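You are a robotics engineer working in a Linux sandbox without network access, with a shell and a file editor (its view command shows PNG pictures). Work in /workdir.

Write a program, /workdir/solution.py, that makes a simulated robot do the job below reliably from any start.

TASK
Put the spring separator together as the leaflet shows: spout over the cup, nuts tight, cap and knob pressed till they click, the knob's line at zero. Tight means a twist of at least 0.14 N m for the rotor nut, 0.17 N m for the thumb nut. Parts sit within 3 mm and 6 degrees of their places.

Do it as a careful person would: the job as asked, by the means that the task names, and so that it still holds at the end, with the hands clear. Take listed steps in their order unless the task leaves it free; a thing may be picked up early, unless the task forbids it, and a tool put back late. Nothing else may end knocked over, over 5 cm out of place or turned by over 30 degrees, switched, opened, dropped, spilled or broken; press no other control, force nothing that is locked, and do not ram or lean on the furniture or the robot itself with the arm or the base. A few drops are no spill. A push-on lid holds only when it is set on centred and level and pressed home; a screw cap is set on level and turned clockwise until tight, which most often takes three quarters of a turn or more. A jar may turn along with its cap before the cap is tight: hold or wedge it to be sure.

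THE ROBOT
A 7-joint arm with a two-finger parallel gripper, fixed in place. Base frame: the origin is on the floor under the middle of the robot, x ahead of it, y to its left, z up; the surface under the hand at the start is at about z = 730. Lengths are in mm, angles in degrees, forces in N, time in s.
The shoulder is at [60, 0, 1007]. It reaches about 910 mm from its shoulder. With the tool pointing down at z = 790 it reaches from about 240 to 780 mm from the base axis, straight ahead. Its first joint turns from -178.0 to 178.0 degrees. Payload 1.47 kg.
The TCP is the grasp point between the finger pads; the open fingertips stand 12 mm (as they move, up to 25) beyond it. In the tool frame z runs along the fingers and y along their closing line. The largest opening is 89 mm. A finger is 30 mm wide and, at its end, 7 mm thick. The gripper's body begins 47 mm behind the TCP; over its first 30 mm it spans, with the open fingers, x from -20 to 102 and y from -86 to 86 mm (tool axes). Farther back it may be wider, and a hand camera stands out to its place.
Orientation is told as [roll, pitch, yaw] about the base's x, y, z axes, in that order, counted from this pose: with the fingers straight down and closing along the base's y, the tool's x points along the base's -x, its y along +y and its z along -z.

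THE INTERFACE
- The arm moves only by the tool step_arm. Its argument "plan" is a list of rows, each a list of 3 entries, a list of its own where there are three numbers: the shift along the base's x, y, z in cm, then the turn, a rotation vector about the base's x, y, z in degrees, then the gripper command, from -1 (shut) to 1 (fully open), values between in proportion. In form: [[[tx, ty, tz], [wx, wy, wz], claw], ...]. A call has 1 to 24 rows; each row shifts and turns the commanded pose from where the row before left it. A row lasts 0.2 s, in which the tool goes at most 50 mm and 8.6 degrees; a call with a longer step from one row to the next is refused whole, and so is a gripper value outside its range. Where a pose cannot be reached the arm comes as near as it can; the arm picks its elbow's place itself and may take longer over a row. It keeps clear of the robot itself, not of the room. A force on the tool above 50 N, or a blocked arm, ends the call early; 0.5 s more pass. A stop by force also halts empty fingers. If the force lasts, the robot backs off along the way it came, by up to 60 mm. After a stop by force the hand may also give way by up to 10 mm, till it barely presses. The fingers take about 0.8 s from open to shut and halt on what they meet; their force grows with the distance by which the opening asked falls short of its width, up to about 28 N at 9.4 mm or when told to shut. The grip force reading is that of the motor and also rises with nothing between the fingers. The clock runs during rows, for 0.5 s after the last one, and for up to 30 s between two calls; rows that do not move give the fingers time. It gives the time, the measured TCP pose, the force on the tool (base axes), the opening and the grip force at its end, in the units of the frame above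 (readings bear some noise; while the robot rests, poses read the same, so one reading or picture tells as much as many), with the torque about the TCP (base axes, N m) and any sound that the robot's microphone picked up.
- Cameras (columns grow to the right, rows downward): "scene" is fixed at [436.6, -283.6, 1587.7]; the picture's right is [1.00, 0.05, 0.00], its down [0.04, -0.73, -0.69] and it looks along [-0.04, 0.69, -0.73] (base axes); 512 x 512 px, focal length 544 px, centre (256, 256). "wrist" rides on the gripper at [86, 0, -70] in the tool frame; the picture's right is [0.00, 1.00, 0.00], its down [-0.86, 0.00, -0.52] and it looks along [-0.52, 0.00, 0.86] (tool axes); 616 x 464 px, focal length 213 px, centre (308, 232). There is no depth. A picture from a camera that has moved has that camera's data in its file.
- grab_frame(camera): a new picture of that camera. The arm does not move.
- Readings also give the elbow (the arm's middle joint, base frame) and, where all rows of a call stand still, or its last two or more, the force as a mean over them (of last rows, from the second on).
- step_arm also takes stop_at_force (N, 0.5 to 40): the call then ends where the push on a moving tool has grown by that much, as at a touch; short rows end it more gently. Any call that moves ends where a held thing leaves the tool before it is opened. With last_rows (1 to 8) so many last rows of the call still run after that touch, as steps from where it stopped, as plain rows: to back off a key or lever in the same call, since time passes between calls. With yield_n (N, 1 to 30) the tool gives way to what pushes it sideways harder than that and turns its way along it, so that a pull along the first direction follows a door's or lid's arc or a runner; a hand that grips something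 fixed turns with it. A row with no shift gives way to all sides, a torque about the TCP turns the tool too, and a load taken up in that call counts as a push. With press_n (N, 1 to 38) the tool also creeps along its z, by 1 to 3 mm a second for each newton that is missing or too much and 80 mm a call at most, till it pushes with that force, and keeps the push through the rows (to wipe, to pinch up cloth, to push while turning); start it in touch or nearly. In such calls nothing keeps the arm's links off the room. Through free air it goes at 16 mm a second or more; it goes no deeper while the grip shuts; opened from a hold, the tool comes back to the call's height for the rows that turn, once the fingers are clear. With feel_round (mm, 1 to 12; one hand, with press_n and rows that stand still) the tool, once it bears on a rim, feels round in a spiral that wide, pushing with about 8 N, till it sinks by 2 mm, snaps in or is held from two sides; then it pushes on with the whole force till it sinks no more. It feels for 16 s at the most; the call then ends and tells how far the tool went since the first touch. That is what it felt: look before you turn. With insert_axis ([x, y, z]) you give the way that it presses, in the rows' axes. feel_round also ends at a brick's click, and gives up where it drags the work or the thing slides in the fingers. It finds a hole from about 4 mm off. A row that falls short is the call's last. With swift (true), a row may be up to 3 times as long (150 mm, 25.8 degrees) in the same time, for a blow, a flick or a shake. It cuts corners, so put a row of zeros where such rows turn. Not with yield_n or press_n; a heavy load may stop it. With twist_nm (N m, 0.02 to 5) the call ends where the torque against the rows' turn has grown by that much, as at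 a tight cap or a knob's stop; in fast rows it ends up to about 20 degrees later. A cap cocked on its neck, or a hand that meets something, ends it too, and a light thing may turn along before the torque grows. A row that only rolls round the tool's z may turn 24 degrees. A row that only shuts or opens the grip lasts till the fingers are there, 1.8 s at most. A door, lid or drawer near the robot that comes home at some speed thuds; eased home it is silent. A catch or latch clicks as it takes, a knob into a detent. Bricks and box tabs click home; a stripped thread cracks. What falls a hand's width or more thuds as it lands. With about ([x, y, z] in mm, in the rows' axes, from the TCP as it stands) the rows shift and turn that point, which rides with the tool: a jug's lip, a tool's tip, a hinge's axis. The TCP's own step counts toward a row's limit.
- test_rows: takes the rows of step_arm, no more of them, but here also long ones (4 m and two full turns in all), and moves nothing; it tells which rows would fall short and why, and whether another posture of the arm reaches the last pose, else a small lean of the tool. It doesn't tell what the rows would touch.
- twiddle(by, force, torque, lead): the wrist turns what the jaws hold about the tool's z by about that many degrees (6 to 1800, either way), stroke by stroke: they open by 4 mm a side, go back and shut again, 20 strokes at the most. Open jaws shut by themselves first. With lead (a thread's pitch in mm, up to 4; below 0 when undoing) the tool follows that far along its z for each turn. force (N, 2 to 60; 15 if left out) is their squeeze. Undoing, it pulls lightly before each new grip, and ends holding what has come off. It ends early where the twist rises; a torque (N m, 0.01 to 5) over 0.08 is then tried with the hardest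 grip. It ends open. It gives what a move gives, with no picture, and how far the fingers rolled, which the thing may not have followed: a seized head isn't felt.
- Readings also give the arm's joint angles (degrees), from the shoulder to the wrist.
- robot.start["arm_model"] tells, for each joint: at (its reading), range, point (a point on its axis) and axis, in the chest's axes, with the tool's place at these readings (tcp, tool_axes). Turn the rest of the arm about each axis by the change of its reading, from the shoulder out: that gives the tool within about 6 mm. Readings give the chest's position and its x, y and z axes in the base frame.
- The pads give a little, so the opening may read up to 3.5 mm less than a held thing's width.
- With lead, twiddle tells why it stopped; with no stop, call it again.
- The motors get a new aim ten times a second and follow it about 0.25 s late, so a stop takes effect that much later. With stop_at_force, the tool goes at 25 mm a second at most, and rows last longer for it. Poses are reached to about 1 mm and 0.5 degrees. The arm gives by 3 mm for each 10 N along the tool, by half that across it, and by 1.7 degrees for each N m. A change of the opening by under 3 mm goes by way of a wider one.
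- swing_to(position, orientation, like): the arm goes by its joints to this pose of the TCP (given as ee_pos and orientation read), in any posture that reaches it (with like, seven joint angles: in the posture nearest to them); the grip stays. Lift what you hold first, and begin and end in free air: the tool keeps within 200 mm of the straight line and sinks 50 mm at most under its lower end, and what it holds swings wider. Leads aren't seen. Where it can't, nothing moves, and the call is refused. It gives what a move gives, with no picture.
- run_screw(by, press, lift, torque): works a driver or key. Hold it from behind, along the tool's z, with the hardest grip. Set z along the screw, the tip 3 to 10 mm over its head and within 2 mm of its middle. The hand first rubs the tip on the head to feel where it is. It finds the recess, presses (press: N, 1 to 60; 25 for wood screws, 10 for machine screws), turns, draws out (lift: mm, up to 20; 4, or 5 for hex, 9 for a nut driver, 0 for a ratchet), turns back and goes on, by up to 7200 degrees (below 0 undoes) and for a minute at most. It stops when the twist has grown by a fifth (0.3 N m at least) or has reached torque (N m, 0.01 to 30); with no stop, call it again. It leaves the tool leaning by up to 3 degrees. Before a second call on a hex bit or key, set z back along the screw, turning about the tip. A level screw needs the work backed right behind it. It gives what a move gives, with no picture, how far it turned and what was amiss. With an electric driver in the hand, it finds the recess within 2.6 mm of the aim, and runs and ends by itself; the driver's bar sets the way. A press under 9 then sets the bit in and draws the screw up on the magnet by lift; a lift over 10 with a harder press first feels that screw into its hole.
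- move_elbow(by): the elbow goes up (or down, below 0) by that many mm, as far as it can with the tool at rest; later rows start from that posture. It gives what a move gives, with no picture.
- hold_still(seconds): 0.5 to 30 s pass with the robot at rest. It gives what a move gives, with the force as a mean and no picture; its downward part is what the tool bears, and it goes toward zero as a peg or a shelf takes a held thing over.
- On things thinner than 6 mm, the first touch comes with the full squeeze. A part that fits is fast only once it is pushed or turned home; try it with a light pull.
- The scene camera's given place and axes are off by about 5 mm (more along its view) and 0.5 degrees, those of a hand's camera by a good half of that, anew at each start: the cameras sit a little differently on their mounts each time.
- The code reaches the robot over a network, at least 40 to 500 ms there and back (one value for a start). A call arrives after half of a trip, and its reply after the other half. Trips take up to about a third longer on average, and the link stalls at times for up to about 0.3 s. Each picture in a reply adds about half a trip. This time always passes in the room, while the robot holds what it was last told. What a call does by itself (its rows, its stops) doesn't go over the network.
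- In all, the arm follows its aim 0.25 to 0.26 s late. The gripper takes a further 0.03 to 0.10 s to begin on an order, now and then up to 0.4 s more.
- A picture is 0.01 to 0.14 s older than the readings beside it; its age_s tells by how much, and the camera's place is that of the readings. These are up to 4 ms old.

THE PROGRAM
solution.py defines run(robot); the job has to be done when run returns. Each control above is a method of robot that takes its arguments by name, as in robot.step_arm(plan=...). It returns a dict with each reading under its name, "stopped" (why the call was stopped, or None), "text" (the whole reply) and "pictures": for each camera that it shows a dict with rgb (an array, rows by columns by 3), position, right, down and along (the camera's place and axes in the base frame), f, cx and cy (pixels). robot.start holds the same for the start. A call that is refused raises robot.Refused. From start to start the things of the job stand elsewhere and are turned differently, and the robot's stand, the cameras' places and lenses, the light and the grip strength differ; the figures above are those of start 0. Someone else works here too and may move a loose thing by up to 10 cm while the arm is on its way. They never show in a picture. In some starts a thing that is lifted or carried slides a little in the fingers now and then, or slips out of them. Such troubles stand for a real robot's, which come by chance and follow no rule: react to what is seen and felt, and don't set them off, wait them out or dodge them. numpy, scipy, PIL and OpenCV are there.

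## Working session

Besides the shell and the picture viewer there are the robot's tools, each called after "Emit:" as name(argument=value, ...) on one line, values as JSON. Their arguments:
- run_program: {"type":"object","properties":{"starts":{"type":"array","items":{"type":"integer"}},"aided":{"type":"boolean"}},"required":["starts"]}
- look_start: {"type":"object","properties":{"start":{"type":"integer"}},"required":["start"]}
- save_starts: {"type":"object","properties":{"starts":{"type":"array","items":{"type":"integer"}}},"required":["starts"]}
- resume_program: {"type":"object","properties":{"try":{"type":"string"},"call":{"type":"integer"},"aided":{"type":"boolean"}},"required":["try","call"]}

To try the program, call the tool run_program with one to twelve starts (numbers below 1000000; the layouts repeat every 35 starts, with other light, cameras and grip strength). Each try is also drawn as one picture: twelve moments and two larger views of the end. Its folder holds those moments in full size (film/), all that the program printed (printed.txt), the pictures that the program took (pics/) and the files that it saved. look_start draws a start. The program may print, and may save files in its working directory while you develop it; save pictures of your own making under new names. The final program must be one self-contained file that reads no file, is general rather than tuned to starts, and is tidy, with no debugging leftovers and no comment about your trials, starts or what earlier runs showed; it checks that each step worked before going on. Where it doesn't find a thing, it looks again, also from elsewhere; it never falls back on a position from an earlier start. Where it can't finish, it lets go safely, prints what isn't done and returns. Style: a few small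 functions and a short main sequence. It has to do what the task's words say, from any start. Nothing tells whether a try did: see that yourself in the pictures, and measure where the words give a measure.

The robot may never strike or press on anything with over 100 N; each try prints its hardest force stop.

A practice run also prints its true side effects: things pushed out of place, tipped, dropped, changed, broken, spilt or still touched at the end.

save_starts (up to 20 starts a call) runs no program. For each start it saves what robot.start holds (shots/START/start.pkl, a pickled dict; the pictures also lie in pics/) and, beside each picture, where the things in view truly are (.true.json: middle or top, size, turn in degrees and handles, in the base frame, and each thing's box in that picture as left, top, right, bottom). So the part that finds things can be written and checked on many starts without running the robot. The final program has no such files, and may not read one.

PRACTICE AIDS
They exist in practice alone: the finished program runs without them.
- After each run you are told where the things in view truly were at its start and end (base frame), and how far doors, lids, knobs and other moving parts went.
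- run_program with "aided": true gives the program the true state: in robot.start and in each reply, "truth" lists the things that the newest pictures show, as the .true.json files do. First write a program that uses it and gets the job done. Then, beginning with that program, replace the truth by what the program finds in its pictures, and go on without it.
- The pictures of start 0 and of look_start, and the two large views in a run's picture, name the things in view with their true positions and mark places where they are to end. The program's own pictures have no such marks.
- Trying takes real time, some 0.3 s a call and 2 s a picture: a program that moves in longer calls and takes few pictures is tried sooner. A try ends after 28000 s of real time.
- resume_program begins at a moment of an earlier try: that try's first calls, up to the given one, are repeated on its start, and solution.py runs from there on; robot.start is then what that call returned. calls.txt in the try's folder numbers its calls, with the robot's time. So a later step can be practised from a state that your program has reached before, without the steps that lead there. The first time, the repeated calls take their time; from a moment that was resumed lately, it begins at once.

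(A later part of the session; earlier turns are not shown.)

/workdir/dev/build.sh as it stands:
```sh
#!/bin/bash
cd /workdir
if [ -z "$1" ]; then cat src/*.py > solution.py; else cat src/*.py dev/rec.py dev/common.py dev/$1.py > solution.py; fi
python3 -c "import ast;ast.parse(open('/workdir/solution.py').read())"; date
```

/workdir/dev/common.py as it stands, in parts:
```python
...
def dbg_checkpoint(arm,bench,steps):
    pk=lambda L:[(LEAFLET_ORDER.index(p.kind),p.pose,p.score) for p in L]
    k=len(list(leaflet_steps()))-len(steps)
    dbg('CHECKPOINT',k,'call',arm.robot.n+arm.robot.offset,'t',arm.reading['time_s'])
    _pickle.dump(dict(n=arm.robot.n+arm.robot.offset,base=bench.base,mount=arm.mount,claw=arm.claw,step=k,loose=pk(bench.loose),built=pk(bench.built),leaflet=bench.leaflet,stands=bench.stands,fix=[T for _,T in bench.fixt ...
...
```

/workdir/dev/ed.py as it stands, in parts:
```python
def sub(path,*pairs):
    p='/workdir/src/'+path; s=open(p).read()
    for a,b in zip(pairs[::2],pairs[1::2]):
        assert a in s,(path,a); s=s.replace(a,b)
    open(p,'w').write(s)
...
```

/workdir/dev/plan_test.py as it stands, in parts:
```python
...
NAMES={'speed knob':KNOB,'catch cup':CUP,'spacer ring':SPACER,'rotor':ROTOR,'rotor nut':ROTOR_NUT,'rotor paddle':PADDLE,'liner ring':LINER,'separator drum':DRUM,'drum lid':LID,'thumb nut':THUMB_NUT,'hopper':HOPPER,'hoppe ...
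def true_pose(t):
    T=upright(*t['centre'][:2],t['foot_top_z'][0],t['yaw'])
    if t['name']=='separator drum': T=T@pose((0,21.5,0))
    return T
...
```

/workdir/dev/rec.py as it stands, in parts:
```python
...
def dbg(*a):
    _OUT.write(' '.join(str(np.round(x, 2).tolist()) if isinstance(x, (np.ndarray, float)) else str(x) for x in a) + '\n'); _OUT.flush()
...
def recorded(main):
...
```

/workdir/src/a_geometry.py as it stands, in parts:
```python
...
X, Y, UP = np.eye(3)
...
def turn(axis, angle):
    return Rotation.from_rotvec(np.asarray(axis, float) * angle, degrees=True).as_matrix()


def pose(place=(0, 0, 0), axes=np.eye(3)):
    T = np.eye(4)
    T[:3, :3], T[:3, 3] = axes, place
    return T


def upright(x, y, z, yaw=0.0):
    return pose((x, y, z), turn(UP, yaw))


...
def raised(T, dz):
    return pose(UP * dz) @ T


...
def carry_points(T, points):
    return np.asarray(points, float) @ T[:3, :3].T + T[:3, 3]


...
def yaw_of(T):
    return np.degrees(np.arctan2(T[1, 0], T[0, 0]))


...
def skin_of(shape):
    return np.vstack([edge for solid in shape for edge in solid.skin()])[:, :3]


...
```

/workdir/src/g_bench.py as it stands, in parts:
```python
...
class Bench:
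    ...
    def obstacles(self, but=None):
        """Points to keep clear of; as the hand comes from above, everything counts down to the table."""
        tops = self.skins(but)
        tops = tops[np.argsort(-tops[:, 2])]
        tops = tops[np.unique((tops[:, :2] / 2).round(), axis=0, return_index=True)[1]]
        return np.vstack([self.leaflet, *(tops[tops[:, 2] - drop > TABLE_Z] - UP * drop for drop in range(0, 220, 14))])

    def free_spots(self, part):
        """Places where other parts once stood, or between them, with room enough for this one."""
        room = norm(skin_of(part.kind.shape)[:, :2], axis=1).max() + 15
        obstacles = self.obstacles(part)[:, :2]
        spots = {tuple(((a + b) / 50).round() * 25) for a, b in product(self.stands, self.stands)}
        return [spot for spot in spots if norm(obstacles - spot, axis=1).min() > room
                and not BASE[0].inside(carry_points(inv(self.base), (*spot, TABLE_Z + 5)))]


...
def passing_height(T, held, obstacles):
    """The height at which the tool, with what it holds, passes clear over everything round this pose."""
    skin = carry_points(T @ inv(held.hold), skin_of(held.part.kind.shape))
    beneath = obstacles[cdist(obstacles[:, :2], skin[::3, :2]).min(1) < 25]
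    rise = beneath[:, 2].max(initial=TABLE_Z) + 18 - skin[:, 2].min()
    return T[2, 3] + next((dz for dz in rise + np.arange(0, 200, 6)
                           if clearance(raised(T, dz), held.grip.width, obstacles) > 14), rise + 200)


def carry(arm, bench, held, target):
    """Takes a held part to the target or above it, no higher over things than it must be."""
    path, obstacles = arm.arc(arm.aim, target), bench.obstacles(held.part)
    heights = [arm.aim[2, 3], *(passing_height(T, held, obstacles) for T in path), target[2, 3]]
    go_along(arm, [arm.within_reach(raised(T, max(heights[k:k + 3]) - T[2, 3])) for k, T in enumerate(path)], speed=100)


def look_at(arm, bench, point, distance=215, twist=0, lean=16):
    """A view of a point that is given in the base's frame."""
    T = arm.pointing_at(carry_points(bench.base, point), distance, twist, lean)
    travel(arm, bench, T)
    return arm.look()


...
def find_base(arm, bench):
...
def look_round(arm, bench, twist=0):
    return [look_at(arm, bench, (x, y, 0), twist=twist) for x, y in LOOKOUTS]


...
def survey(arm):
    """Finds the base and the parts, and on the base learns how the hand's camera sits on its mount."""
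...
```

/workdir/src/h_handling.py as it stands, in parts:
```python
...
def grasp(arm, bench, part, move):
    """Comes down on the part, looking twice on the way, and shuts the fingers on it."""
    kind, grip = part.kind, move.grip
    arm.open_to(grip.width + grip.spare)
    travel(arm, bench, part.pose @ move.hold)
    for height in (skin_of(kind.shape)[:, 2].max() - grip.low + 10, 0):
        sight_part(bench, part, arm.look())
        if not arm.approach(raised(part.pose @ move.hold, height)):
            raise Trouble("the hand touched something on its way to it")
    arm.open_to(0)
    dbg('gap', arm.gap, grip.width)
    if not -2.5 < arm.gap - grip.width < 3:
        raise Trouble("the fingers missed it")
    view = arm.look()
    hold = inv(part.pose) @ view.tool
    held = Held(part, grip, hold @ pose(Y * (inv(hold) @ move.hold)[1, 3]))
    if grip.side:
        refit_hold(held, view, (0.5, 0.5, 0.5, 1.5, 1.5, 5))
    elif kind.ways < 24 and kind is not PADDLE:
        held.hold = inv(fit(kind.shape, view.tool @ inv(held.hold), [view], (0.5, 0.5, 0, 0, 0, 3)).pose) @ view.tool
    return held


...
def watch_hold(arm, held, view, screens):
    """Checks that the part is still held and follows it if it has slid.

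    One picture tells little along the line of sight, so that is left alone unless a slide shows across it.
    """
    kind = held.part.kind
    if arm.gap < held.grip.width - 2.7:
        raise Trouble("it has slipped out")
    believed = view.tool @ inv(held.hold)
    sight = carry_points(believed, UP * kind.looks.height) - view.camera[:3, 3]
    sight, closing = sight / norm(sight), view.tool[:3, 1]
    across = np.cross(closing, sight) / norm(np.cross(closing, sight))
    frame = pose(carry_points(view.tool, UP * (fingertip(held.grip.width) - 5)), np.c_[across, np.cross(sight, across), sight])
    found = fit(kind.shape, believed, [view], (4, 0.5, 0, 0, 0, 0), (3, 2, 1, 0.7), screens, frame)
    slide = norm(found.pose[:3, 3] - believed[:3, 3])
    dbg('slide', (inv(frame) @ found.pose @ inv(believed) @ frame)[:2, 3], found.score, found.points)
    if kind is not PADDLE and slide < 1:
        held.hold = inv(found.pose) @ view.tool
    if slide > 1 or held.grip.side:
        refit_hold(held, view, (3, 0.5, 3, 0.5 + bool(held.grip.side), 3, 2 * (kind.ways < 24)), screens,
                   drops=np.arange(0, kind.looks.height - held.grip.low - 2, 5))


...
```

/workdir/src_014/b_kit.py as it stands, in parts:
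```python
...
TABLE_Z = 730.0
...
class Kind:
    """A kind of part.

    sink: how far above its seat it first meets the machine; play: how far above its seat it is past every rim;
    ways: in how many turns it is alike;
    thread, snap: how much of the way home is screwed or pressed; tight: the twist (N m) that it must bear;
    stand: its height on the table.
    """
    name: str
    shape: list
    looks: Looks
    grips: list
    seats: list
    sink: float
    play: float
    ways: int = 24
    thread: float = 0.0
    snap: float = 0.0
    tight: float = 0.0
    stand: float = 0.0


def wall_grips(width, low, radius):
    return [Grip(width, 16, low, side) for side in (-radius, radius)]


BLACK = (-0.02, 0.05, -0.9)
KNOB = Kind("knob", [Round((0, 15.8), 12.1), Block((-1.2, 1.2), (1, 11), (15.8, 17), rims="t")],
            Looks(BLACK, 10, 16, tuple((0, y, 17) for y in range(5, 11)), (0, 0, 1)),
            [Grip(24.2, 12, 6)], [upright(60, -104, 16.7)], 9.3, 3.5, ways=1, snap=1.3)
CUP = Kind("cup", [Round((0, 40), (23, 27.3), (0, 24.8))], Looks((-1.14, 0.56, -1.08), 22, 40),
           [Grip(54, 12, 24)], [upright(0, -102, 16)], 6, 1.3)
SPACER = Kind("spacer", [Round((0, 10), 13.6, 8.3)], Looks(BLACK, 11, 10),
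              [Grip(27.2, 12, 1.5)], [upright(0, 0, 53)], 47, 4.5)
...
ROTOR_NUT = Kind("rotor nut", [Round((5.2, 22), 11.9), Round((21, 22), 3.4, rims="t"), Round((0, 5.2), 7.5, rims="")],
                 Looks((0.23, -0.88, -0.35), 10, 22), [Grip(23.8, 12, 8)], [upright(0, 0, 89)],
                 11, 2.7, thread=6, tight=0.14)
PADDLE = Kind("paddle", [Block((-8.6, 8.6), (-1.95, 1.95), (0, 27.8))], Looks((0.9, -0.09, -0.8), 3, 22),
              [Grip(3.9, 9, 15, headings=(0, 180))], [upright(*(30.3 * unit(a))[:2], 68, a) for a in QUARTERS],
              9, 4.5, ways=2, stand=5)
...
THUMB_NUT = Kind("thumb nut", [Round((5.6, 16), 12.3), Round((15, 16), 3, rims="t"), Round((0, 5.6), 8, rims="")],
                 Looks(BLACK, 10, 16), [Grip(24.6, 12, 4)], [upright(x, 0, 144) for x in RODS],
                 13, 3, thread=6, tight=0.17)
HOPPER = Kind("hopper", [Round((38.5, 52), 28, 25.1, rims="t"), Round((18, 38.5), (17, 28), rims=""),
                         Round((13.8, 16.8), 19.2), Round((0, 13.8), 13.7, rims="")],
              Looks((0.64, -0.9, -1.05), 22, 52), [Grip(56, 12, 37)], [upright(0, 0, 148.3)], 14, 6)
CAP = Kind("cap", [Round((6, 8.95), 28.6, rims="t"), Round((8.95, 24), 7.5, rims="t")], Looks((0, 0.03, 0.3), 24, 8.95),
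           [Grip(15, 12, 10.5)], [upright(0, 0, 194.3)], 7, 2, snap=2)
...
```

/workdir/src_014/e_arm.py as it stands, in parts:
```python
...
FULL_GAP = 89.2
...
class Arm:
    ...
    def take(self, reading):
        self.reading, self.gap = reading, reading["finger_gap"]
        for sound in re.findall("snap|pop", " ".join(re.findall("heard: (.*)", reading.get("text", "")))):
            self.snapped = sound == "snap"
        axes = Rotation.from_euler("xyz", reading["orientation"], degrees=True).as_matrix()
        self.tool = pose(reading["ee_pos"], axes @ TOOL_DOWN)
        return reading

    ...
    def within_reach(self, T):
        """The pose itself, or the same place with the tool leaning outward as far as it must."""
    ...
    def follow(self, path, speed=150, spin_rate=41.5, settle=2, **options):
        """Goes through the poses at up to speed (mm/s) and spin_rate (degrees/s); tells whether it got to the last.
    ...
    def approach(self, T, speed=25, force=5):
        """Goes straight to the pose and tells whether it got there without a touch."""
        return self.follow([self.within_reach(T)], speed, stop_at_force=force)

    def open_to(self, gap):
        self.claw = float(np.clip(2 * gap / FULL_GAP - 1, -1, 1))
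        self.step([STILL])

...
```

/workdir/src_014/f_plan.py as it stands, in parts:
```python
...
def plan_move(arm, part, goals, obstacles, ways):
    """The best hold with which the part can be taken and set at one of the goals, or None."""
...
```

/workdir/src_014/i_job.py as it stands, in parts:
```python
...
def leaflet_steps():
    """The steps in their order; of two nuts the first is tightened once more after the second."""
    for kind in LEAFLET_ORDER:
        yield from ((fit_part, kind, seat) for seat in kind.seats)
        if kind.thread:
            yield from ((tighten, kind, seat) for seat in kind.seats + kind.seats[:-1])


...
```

```bash
cd /workdir/dev; cat > /tmp/ed2.py <<'EOF'
from ed import *
sub('b_kit.py','''    stand: float = 0.0

''','''    stand: float = 0.0

    @cached_property
    def skin(self):
        return skin_of(self.shape)

    @cached_property
    def top(self):
        return self.skin[:, 2].max()

''')
sub('h_handling.py','kind.looks.height - held.grip.low - 2','kind.top - held.grip.low - 2','skin_of(kind.shape)[:, 2].max() - grip.low + 10','kind.top - grip.low + 10')
sub('g_bench.py','skin_of(held.part.kind.shape))','held.part.kind.skin)','norm(skin_of(part.kind.shape)[:, :2], axis=1)','norm(part.kind.skin[:, :2], axis=1)')
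EOF
./py /tmp/ed2.py; ./py hold_test.py '.' 014_start5 014_start11 014_start7 014_start6 014_start8 | cut -c1-200; ./py plan_test.py 0 2 11 5 10 25 30 33 12 16
```

```text
014_start5 
  knob [-0.9  0.2 -0.9] t0/0 s0.67 base [-0.1  0. ] 0.61/303 | [-1.5 -0.  -0.3] t0/0 s0.70 base [0.3 0.4] 0.61/125 | 
  cup [-0.2  0.4  0.4] t0/0 s0.60 base [-0.1 -0.1] 0.63/347 | [-0.8 -0.2  0.5] t0/0 s0.62 base [0.1 0.4] 0.55/185 | 
  spacer [-0.3 -0.7 -0.5] t1/1 s0.53 base [-0.3  0.2] 0.60/329 | [-0.9 -0.4  0.3] t0/0 s0.52 base [-0.1  0.3] 0.60/263 | 
  rotor [-1.3 -0.1 -1.8] t2/2 s0.55 base [-0.3 -0. ] 0.56/180 | [-0.9  0.7 -0.7] t0/0 s0.56 base [0. 0.] 0.57/172 | 
  rotor nut [-0.7  0.6 -0.1] t1/1 s0.74 base [ 0. -0.] 0.62/281 | [-0.9  0.5 -0. ] t0/0 s0.78 base [-0.   0.3] 0.63/257 | 
  rotor nut 
  paddle [-1.5 -1.   0. ] t5/5 s0.67 base [ 0.5 -0.1] 0.59/260 | [-0.3  0.4 -0.2] t0/0 s0.00 base [-0.1  0. ] 0.59/232 | 
  paddle [-0.   0.5 -0.5] t1/0 s0.54 base [-0.1  0.4] 0.62/256 | [0.1 0.9 0.1] t0/0 s0.51 base [-0.1 -0. ] 0.67/214 | 
  paddle [-1.6 -0.9  0.1] t6/5 s0.61 base [-0.  -0.1] 0.62/255 | [-0.5  0.8  0.3] t1/0 s0.46 base [0.1 0.2] 0.59/229 | 
  paddle [-0.2  0.4 -0.4] t0/0 s0.59 base [0.2 0.4] 0.61/273 | [ 0.4 -0.6 -0.5] t0/0 s0.81 base [-0.   0.4] 0.65/247 | 
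  liner [-0.5  0.1 -1.6] t1/1 s0.59 base [0. 0.] 0.61/290 | [-0.5  0.5 -0.6] t0/0 s0.58 base [ 0.1 -0. ] 0.61/247 | 
  drum [-2.7  0.3 -2.2] t1/3 s0.28 base [0.3 0.4] 0.61/126 | [-1.3 -0.5 -0.6] t0/0 s0.38 base [0.3 0.6] 0.61/90 | 
  lid [-1.   0.1  0.2] t0/0 s0.50 base [ 0.4 -0. ] 0.69/29 | [-1.1 -0.1 -0.2] t1/1 s0.52 base [1.1 1.1] 0.45/123 | [-0.4  0.2 -0.2] t0/0 s0.47 base [1.7 2.2] 0.18/22 | 
  lid [-0.6  0.4 -0.1] t0/1 s0.50 base [0.4 0.2] 0.69/30 | [-1.   0.3 -0.4] t0/1 s0.49 base [ 0.3 -0. ] 0.68/31 | 
  thumb nut [-0.3 -0.3  0.7] t0/0 s0.58 base [-0.2 -0.6] 0.51/141 | [-0.3  0.4  0.2] t0/0 s0.56 base [ 0.3 -0.8] 0.51/135 | 
  thumb nut [0.  0.2 0.2] t0/0 s0.58 base [-0.2  0.9] 0.69/90 | [-0.3  0.4  0.3] t1/0 s0.59 base [-0.2  1.1] 0.66/91 | 
  thumb nut 
  thumb nut 
  thumb nut 
  hopper [0.  0.5 0.2] t0/0 s0.56 base [-0.  -0.6] 0.62/87 | [-0.7 -0.1  0.8] t0/0 s0.58 base [-0.1 -0.3] 0.63/82 | 
  cap [-1.3 -0.7 -0.4] t0/1 s0.65 base [-0.2 -0.2] 0.69/97 | [-1.2 -0.7 -0.6] t0/1 s0.64 base [-0.1 -0.3] 0.66/97 |
014_start11 
  knob [-0.3  0.2  0.2] t1/0 s0.76 base [ 0.3 -0.1] 0.63/407 | [-0.4  0.1  0.8] t1/0 s0.75 base [0.3 0.2] 0.59/185 | 
  cup [-0.   0.2  0.5] t0/0 s0.63 base [-0.  -0.1] 0.65/351 | [-0.2 -0.4  0.5] t0/0 s0.64 base [ 0.1 -0. ] 0.62/210 | 
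  spacer [0.  0.8 1.8] t1/1 s0.49 base [0.2 0.1] 0.63/323 | [-0.6  1.   0.9] t0/0 s0.50 base [0.2 0.2] 0.61/257 | 
  rotor [-0.8 -0.6 -2.3] t2/2 s0.56 base [0.3 0.3] 0.62/186 | [ 0.1 -0.3 -0.7] t0/0 s0.58 base [-0.1  0.5] 0.63/172 | 
  rotor nut [-0.2 -0.4 -0.2] t1/1 s0.75 base [0.1 0. ] 0.65/286 | [-0.7 -0.3 -0.3] t0/0 s0.81 base [0.2 0.2] 0.62/260 | 
  rotor nut 
  paddle [-1.2 -0.6 -0.2] t4/5 s0.61 base [0.2 0.1] 0.58/265 | [-0.3 -0.2 -0.4] t0/0 s0.62 base [-0.2  0.1] 0.59/238 | 
  paddle [-0.5 -0.8  0. ] t4/3 s0.80 base [ 0.1 -0. ] 0.64/265 | [0.1 0.6 0.4] t0/0 s0.45 base [0.2 0.1] 0.63/216 | 
  paddle [-1.2 -0.8 -0.3] t4/5 s0.62 base [-0.  0.] 0.59/260 | [ 0.1 -0.6 -0. ] t1/1 s0.00 base [0.  0.3] 0.61/230 | 
  paddle [-0.7  0.5  0.1] t0/0 s0.63 base [-0.   0.2] 0.66/277 | [-0.9  0.2  0.2] t0/0 s0.81 base [0.2 0.2] 0.66/250 | 
  liner [-0.2  0.  -0.5] t0/0 s0.56 base [-0.1 -0.1] 0.60/281 | [ 0.5 -0.1 -0.1] t0/0 s0.56 base [-0.4 -0. ] 0.61/240 | 
  liner [  36.5  212.1 -167.9] t0/3 s0.23 base [-0.1  0. ] 0.58/240 | [ 34.  205.    0.5] t0/6 s0.08 base [-1.1 -0. ] 0.48/99 | 
  drum [-1.  -2.7 -6.5] t3/3 s0.47 base [ 0.3 -0.2] 0.58/211 | [ 0.3 -0.9 -1.1] t1/0 s0.48 base [0.  0.2] 0.57/205 | 
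  lid [-0.5 -0.7 -0.1] t0/0 s0.52 base [-0.2  0.5] 0.60/43 | [-0.6 -0.8  0. ] t0/0 s0.50 base [-0.1  0.9] 0.57/43 | 
  thumb nut [-0.   0.1  0.6] t0/0 s0.64 base [-0.7 -0.3] 0.57/148 | [-0.6  0.5  0.4] t1/0 s0.64 base [-0.6 -0.3] 0.55/143 | 
  thumb nut [-0.3  0.1  0.2] t0/0 s0.60 base [-0.1 -0.5] 0.64/60 | [-0.2 -0.5  0.2] t0/0 s0.65 base [ 0.1 -0.2] 0.63/53 | 
  thumb nut 
  thumb nut 
  thumb nut 
  hopper [-0.4  0.2  0.2] t0/0 s0.65 base [-0.3 -0.6] 0.64/81 | [-0.1 -1.1  0.2] t0/0 s0.64 base [-0.6 -0. ] 0.60/82 | 
  cap [-0.4 -0.3 -0.1] t0/0 s0.52 base [-0.5 -0.3] 0.64/98 | [-0.8 -0.7  0.1] t0/0 s0.50 base [-0.4 -0.1] 0.66/98 |
014_start7 
  knob [0.8 0.6 0.1] t0/2 s0.60 base [-0.1  0.1] 0.50/319 | [0.8 0.9 0.3] t0/2 s0.66 base [-0.1 -0.3] 0.54/145 | 
  cup [ 0.5 -0.5 -0.6] t1/1 s0.61 base [-0.1 -0.1] 0.50/367 | [ 0.4 -0.3 -0.9] t1/1 s0.61 base [-0.3  0. ] 0.48/199 | 
  spacer [ 1.1 -0.8 -0.2] t0/0 s0.47 base [-0.2  0.1] 0.51/325 | [0.5 0.1 0.2] t0/0 s0.46 base [0.  0.1] 0.54/257 | 
  rotor [ 0.8  0.5 -0.2] t0/0 s0.49 base [-0.2 -0.1] 0.51/206 | [ 0.1  0.5 -0.7] t0/0 s0.49 base [-0.1  0.3] 0.52/176 | 
  rotor nut [-0.  -0.2 -0.5] t1/0 s0.56 base [-0.2  0.3] 0.51/248 | [0.2 0.6 0.2] t1/0 s0.57 base [-0.   0.3] 0.49/233 | 
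  rotor nut 
  paddle [ 0.2 -0.4  0.3] t0/0 s0.56 base [ 0.6 -0.1] 0.49/269 | [ 0.9 -0.8  0.1] t0/0 s0.00 base [-0.3  0. ] 0.45/237 | 
  paddle [0.5 0.  0. ] t0/0 s0.67 base [0.  0.1] 0.50/277 | [0.5 0.4 0.1] t0/0 s0.55 base [-0.1 -0.2] 0.53/244 | 
  paddle [ 0.7 -0.6  0.5] t0/0 s0.37 base [-0.9 -0. ] 0.52/261 | [1.  0.1 0.1] t0/0 s0.00 base [-0.2 -0. ] 0.49/224 | 
  paddle [-0.3 -0.  -0.7] t0/0 s0.59 base [0.9 0. ] 0.56/275 | [-0.4 -0.6 -0.3] t0/0 s0.68 base [0.7 0.2] 0.60/250 | 
  liner 
  liner [ 1.3 -0.3 -1.3] t0/0 s0.43 base [-0.2  0. ] 0.50/284 | [ 0.9 -0.1 -0.5] t0/0 s0.45 base [-0.5 -0.1] 0.52/233 | 
  drum [-0.7 -0.3 -2.8] t1/1 s0.36 base [ 0.3 -0.2] 0.45/236 | [-0.2 -0.1 -1.4] t0/0 s0.39 base [ 0.4 -0.1] 0.51/207 | 
  lid [ 0.6 -0.1 -0.6] t0/1 s0.47 base [-0.2  0.3] 0.46/115 | [ 0.8  0.1 -0. ] t0/0 s0.46 base [-0.4  0.3] 0.47/110 | 
  thumb nut [ 0.4 -0.9 -0.3] t1/0 s0.60 base [-1.   0.5] 0.46/154 | [ 1.1 -0.1 -0.5] t1/0 s0.60 base [-1.   0.2] 0.43/154 | 
  thumb nut [ 0.4 -0.2 -0.8] t0/0 s0.66 base [ 0.9 -0.1] 0.60/90 | [ 0.8  0.  -0.1] t0/0 s0.68 base [0.5 0. ] 0.60/89 | 
  thumb nut 
  thumb nut 
  thumb nut 
  hopper [-0.4 -0.6 -1.8] t1/1 s0.63 base [0.1 0. ] 0.57/97 | [ 0.2 -0.7 -0.7] t0/0 s0.63 base [-0.5  0.1] 0.53/101 | 
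  cap [-0.4 -1.8  1.4] t0/6 s0.50 base [-0.2 -0.1] 0.54/105 | [-0.1 -1.2  0.5] t1/6 s0.48 base [-0.1  0. ] 0.55/103 |
014_start6 
  knob [ 0.3 -0.2  0.2] t0/0 s0.42 base [0.9 0.3] 0.46/393 | [ 0.4 -0.9  0.4] t0/0 s0.51 base [0.1 0.2] 0.41/170 | 
  cup [ 0.2 -0.7  0.3] t0/0 s0.51 base [-1.3 -0.5] 0.50/344 | [ 0.5 -0.5  0.2] t0/0 s0.57 base [-0.9 -0.4] 0.49/181 | 
  spacer [0.9 3.2 3.4] t0/7 s0.44 base [0.4 0.3] 0.44/329 | [0.6 3.3 3. ] t0/7 s0.54 base [0.4 0.3] 0.44/248 | 
  rotor [ 0.6  0.  -0.3] t0/0 s0.39 base [0.1 0.3] 0.42/202 | [ 0.5  0.1 -0.3] t0/0 s0.43 base [0.3 0.4] 0.43/167 | 
  rotor nut [ 0.7 -0.5  0.4] t0/0 s0.61 base [-0.1  0.2] 0.44/289 | [ 0.6 -0.6 -0.5] t0/0 s0.61 base [0.3 0.5] 0.44/258 | 
  rotor nut 
  paddle [ 0.9  0.1 -0.7] t0/0 s0.41 base [1.  0.1] 0.45/262 | [ 1.2 -0.2 -0.1] t0/0 s0.00 base [0.8 0.4] 0.41/241 | 
  paddle [-0.5 -0.1  0.6] t0/0 s0.55 base [-1.   0.1] 0.44/275 | [-0.1  0.1  0.7] t0/0 s0.38 base [-0.5 -0.1] 0.46/242 | 
  paddle [ 3.3 -3.  -1.1] t0/3 s0.43 base [-0.3 -0.4] 0.44/263 | [ 3.3 -2.7 -1.3] t0/3 s0.00 base [ 0.5 -0.2] 0.45/233 | 
  paddle [-0.5 -1.1  0.3] t0/1 s0.51 base [-0.1  0.1] 0.47/274 | [-1.  -0.3 -0.3] t0/0 s0.59 base [0.1 0.1] 0.51/248 | 
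  liner [ 0.9 -0.8 -0.6] t1/1 s0.41 base [-0.1 -0.1] 0.44/285 | [ 0.4 -1.  -0.9] t1/0 s0.39 base [ 0.  -0.2] 0.42/238 | 
  drum [ 1.  -1.4 -0.4] t0/0 s0.40 base [ 0.2 -0.4] 0.41/229 | [ 1.1 -0.9 -0.9] t0/0 s0.42 base [ 0.4 -0.3] 0.42/209 | 
  lid [ 0.5  0.1 -0.5] t0/0 s0.35 base [0.1 0.1] 0.41/110 | [ 0.5 -0.1 -0.4] t0/0 s0.35 base [-0.   0.2] 0.40/107 | 
  thumb nut [ 0.9 -0.3 -0.2] t0/0 s0.62 base [-0.4  0.3] 0.37/154 | [ 1.2 -0.3  0.1] t0/0 s0.63 base [-0.2  0.2] 0.35/152 | 
  thumb nut [ 0.7 -0.2 -0.3] t0/0 s0.58 base [ 0.4 -0.1] 0.50/90 | [ 1.1 -0.2  0.7] t0/0 s0.60 base [0.3 0. ] 0.50/87 | 
  thumb nut 
  thumb nut 
  thumb nut 
  hopper [ 0.4 -1.1  0.1] t0/0 s0.53 base [0.1 0.3] 0.45/95 | [ 0.7 -0.1 -0.1] t0/0 s0.53 base [-0.   0.2] 0.43/87 | 
  cap [-0.3 -1.1 -0.6] t0/2 s0.49 base [-0.1  0.1] 0.45/93 | [-1.6 -1.9 -4.8] t7/5 s0.51 base [-0.  -0.1] 0.53/97 |
014_start8 
  knob [0.4 0.3 0.4] t0/0 s0.72 base [-0.  -0.4] 0.68/283 | [ 0.4 -0.2  0.2] t0/0 s0.76 base [0.1 0.1] 0.64/135 | 
  cup [-0.3 -0.2 -0.2] t0/0 s0.69 base [-0.1 -0.2] 0.65/363 | [-0.  -0.3  0.2] t0/0 s0.68 base [-0.2  0.2] 0.58/184 | 
  spacer [ 0.  -0.2  0.4] t0/0 s0.52 base [ 0.  -0.3] 0.63/326 | [0.3 0.1 0.1] t0/0 s0.53 base [ 0.  -0.1] 0.61/253 | 
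  rotor [-0.   0.1 -0.8] t0/0 s0.56 base [-0.2 -0.2] 0.62/200 | [ 0.   0.1 -0.8] t0/0 s0.58 base [-0.3 -0. ] 0.62/176 | 
  rotor nut [ 0.6 -0.5  0.4] t0/0 s0.62 base [ 0.  -0.5] 0.64/258 | [ 0.2 -0.2  0.2] t0/0 s0.64 base [-0.1 -0. ] 0.64/226 | 
  rotor nut 
  paddle [0.9 1.1 0.5] t0/0 s0.60 base [ 0.2 -0.2] 0.61/268 | [0.4 0.8 0.5] t0/0 s0.00 base [-0.  0.] 0.57/239 | 
  paddle [0.8 0.3 0.1] t0/0 s0.79 base [-0.  -0.4] 0.65/275 | [ 0.4 -0.2 -0. ] t0/0 s0.73 base [ 0.  -0.1] 0.65/244 | 
  paddle 
  paddle [-0.2 -0.5 -0.7] t0/0 s0.72 base [-0.1 -0.2] 0.65/258 | [-0.1 -0.6 -0.6] t0/0 s0.00 base [ 0.2 -0.2] 0.65/227 | 
  paddle [-0.4  0.6  0.1] t1/0 s0.73 base [-0.  0.] 0.67/273 | [-0.7  0.8 -0.2] t0/0 s0.66 base [0.  0.1] 0.64/246 | 
  liner [ 1.1 -0.2 -1.1] t1/1 s0.63 base [-0.2 -0. ] 0.63/287 | [ 0.4 -0.4 -0.8] t0/0 s0.62 base [-0.2 -0.3] 0.61/239 | 
  drum [-3.5 -0.6 -7.5] t4/3 s0.43 base [ 0.6 -0.1] 0.63/143 | [-0.8 -0.4 -0.9] t1/0 s0.48 base [ 0.  -0.2] 0.64/91 | 
  lid [-0.4 -0.2 -0. ] t0/0 s0.58 base [ 0.2 -0.4] 0.56/113 | [ 0.5 -0.2 -0.7] t0/0 s0.58 base [ 0.1 -0.4] 0.54/109 | 
  thumb nut [ 0.1 -0.5  0.2] t1/0 s0.60 base [-0.7 -0. ] 0.60/154 | [ 0.1 -0.6 -0.3] t1/0 s0.60 base [-0.2 -0. ] 0.57/154 | 
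  thumb nut [ 0.4 -0.8  0.3] t0/0 s0.52 base [0.2 0.1] 0.69/59 | [-0.1  0.2  0.7] t0/0 s0.53 base [0.3 0.2] 0.69/51 | 
  thumb nut 
  thumb nut 
  thumb nut 
  hopper [ 0.2 -0.7 -0.5] t0/0 s0.67 base [-0.2 -0.4] 0.59/99 | [-0.4 -0.2  0.4] t0/0 s0.69 base [-0.2 -0.4] 0.57/96 | 
  cap [ 0.2 -0.6  0.2] t0/2 s0.60 base [-0.5 -0.6] 0.58/102 | [-0.2 -1.1  0.3] t0/2 s0.60 base [-0.3 -0.6] 0.57/100 |
0 16 drum:16 1
2 16 paddle:0/s-0 paddle:12 paddle:20 drum:26 lid:26 thumb n:12 cap:12 1
11 16 drum:NONE lid:26 thumb n:20 1
5 16 paddle:12 paddle:8/s3 drum:26 lid:26 1
10 16 lid:32 1
25 16 drum:38 lid:26 thumb n:16 2
30 16 drum:38 lid:26 1
33 16 paddle:0/s4 drum:38/s1 lid:32 1
12 16 drum:26 lid:32 2
16 16 drum:12 thumb n:12 2
```

```bash
cd /workdir; cat > dev/drop.py <<'EOF'
def main(robot):
    arm=Arm(robot); bench=survey(arm); dbg_checkpoint(arm,bench,list(leaflet_steps()))
    rng=np.random.default_rng(int(abs(bench.base[:2,3]).sum()*1000))
    todo=[p for k in (KNOB,CUP,SPACER,ROTOR_NUT,THUMB_NUT,HOPPER,CAP) for p in bench.loose if p.kind is k]+[p for p in bench.loose if p.kind is PADDLE][1:3]
    for part in todo:
        try:
            h,v=rng.choice([18,50,150]),rng.choice([0,60,120,200])
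            move=plan_move(arm,part,[part.pose],bench.obstacles(part),24)
            if not move: continue
            held=grasp(arm,bench,part,move)
            spots=sorted(bench.free_spots(part),key=lambda s:norm(s-part.pose[:2,3])+.5*abs(norm(s-arm.shoulder[:2])-520))
            goal=upright(*spots[0],TABLE_Z,yaw_of(part.pose))
            d=bench.base[:3,3]-goal[:3,3]; d[2]=0; d=turn(UP,rng.choice([-70,70]))@d/norm(d)
            arm.approach(raised(arm.aim,12),force=10)
            T=raised(goal@held.hold,h)
            carry(arm,bench,held,pose(-d*v*.15)@T); arm.follow([arm.within_reach(pose(-d*v*.15)@T)],speed=100)
            c0,c1=arm.claw,2*(move.grip.width+8)/FULL_GAP-1
            row=lambda c:[[float(x) for x in d*v*.02],[0,0,0],float(c)]
            arm.claw=float(c1); arm.take(robot.step_arm(plan=[row(c1),row(c1)]+[[[0,0,0.3],[0,0,0],arm.claw]]*6)); arm.aim=arm.tool
            look_at(arm,bench,carry_points(inv(bench.base),goal[:3,3]))
            c=[t for t in robot.truth if NAMES.get(t['name']) is part.kind and all(norm(np.array(t['centre'][:2])-q.pose[:2,3])>8 for q in bench.loose if q is not part and q.kind is part.kind)]
            t=min(c,key=lambda t:norm(np.array(t['centre'][:2])-goal[:2,3])) if c else None
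            dbg('DROP',part.kind.name.replace(' ','_'),h,v,*((t['tilt'],round(norm(np.array(t['centre'][:2])-goal[:2,3])),t['foot_top_z'][0]) if t else ('gone',)))
            if t: part.pose=upright(*t['centre'][:2],TABLE_Z)
            else: bench.loose.remove(part)
        except Trouble as e:
            dbg('TROUBLE',e); arm.open_to(arm.gap+8); arm.approach(raised(arm.aim,35))
    dbg('ROUND',robot.n)
    find_base(arm,bench); look_round(arm,bench)
    for part in todo:
        if part in bench.loose:
            dbg('CLOSE',part.kind.name,robot.n)
            for twist in (0,100,-100): look_at(arm,bench,carry_points(inv(bench.base),part.pose[:3,3]),120,twist,0)
run=recorded(main)
EOF
dev/build.sh drop
```

```text
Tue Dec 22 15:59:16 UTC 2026
```

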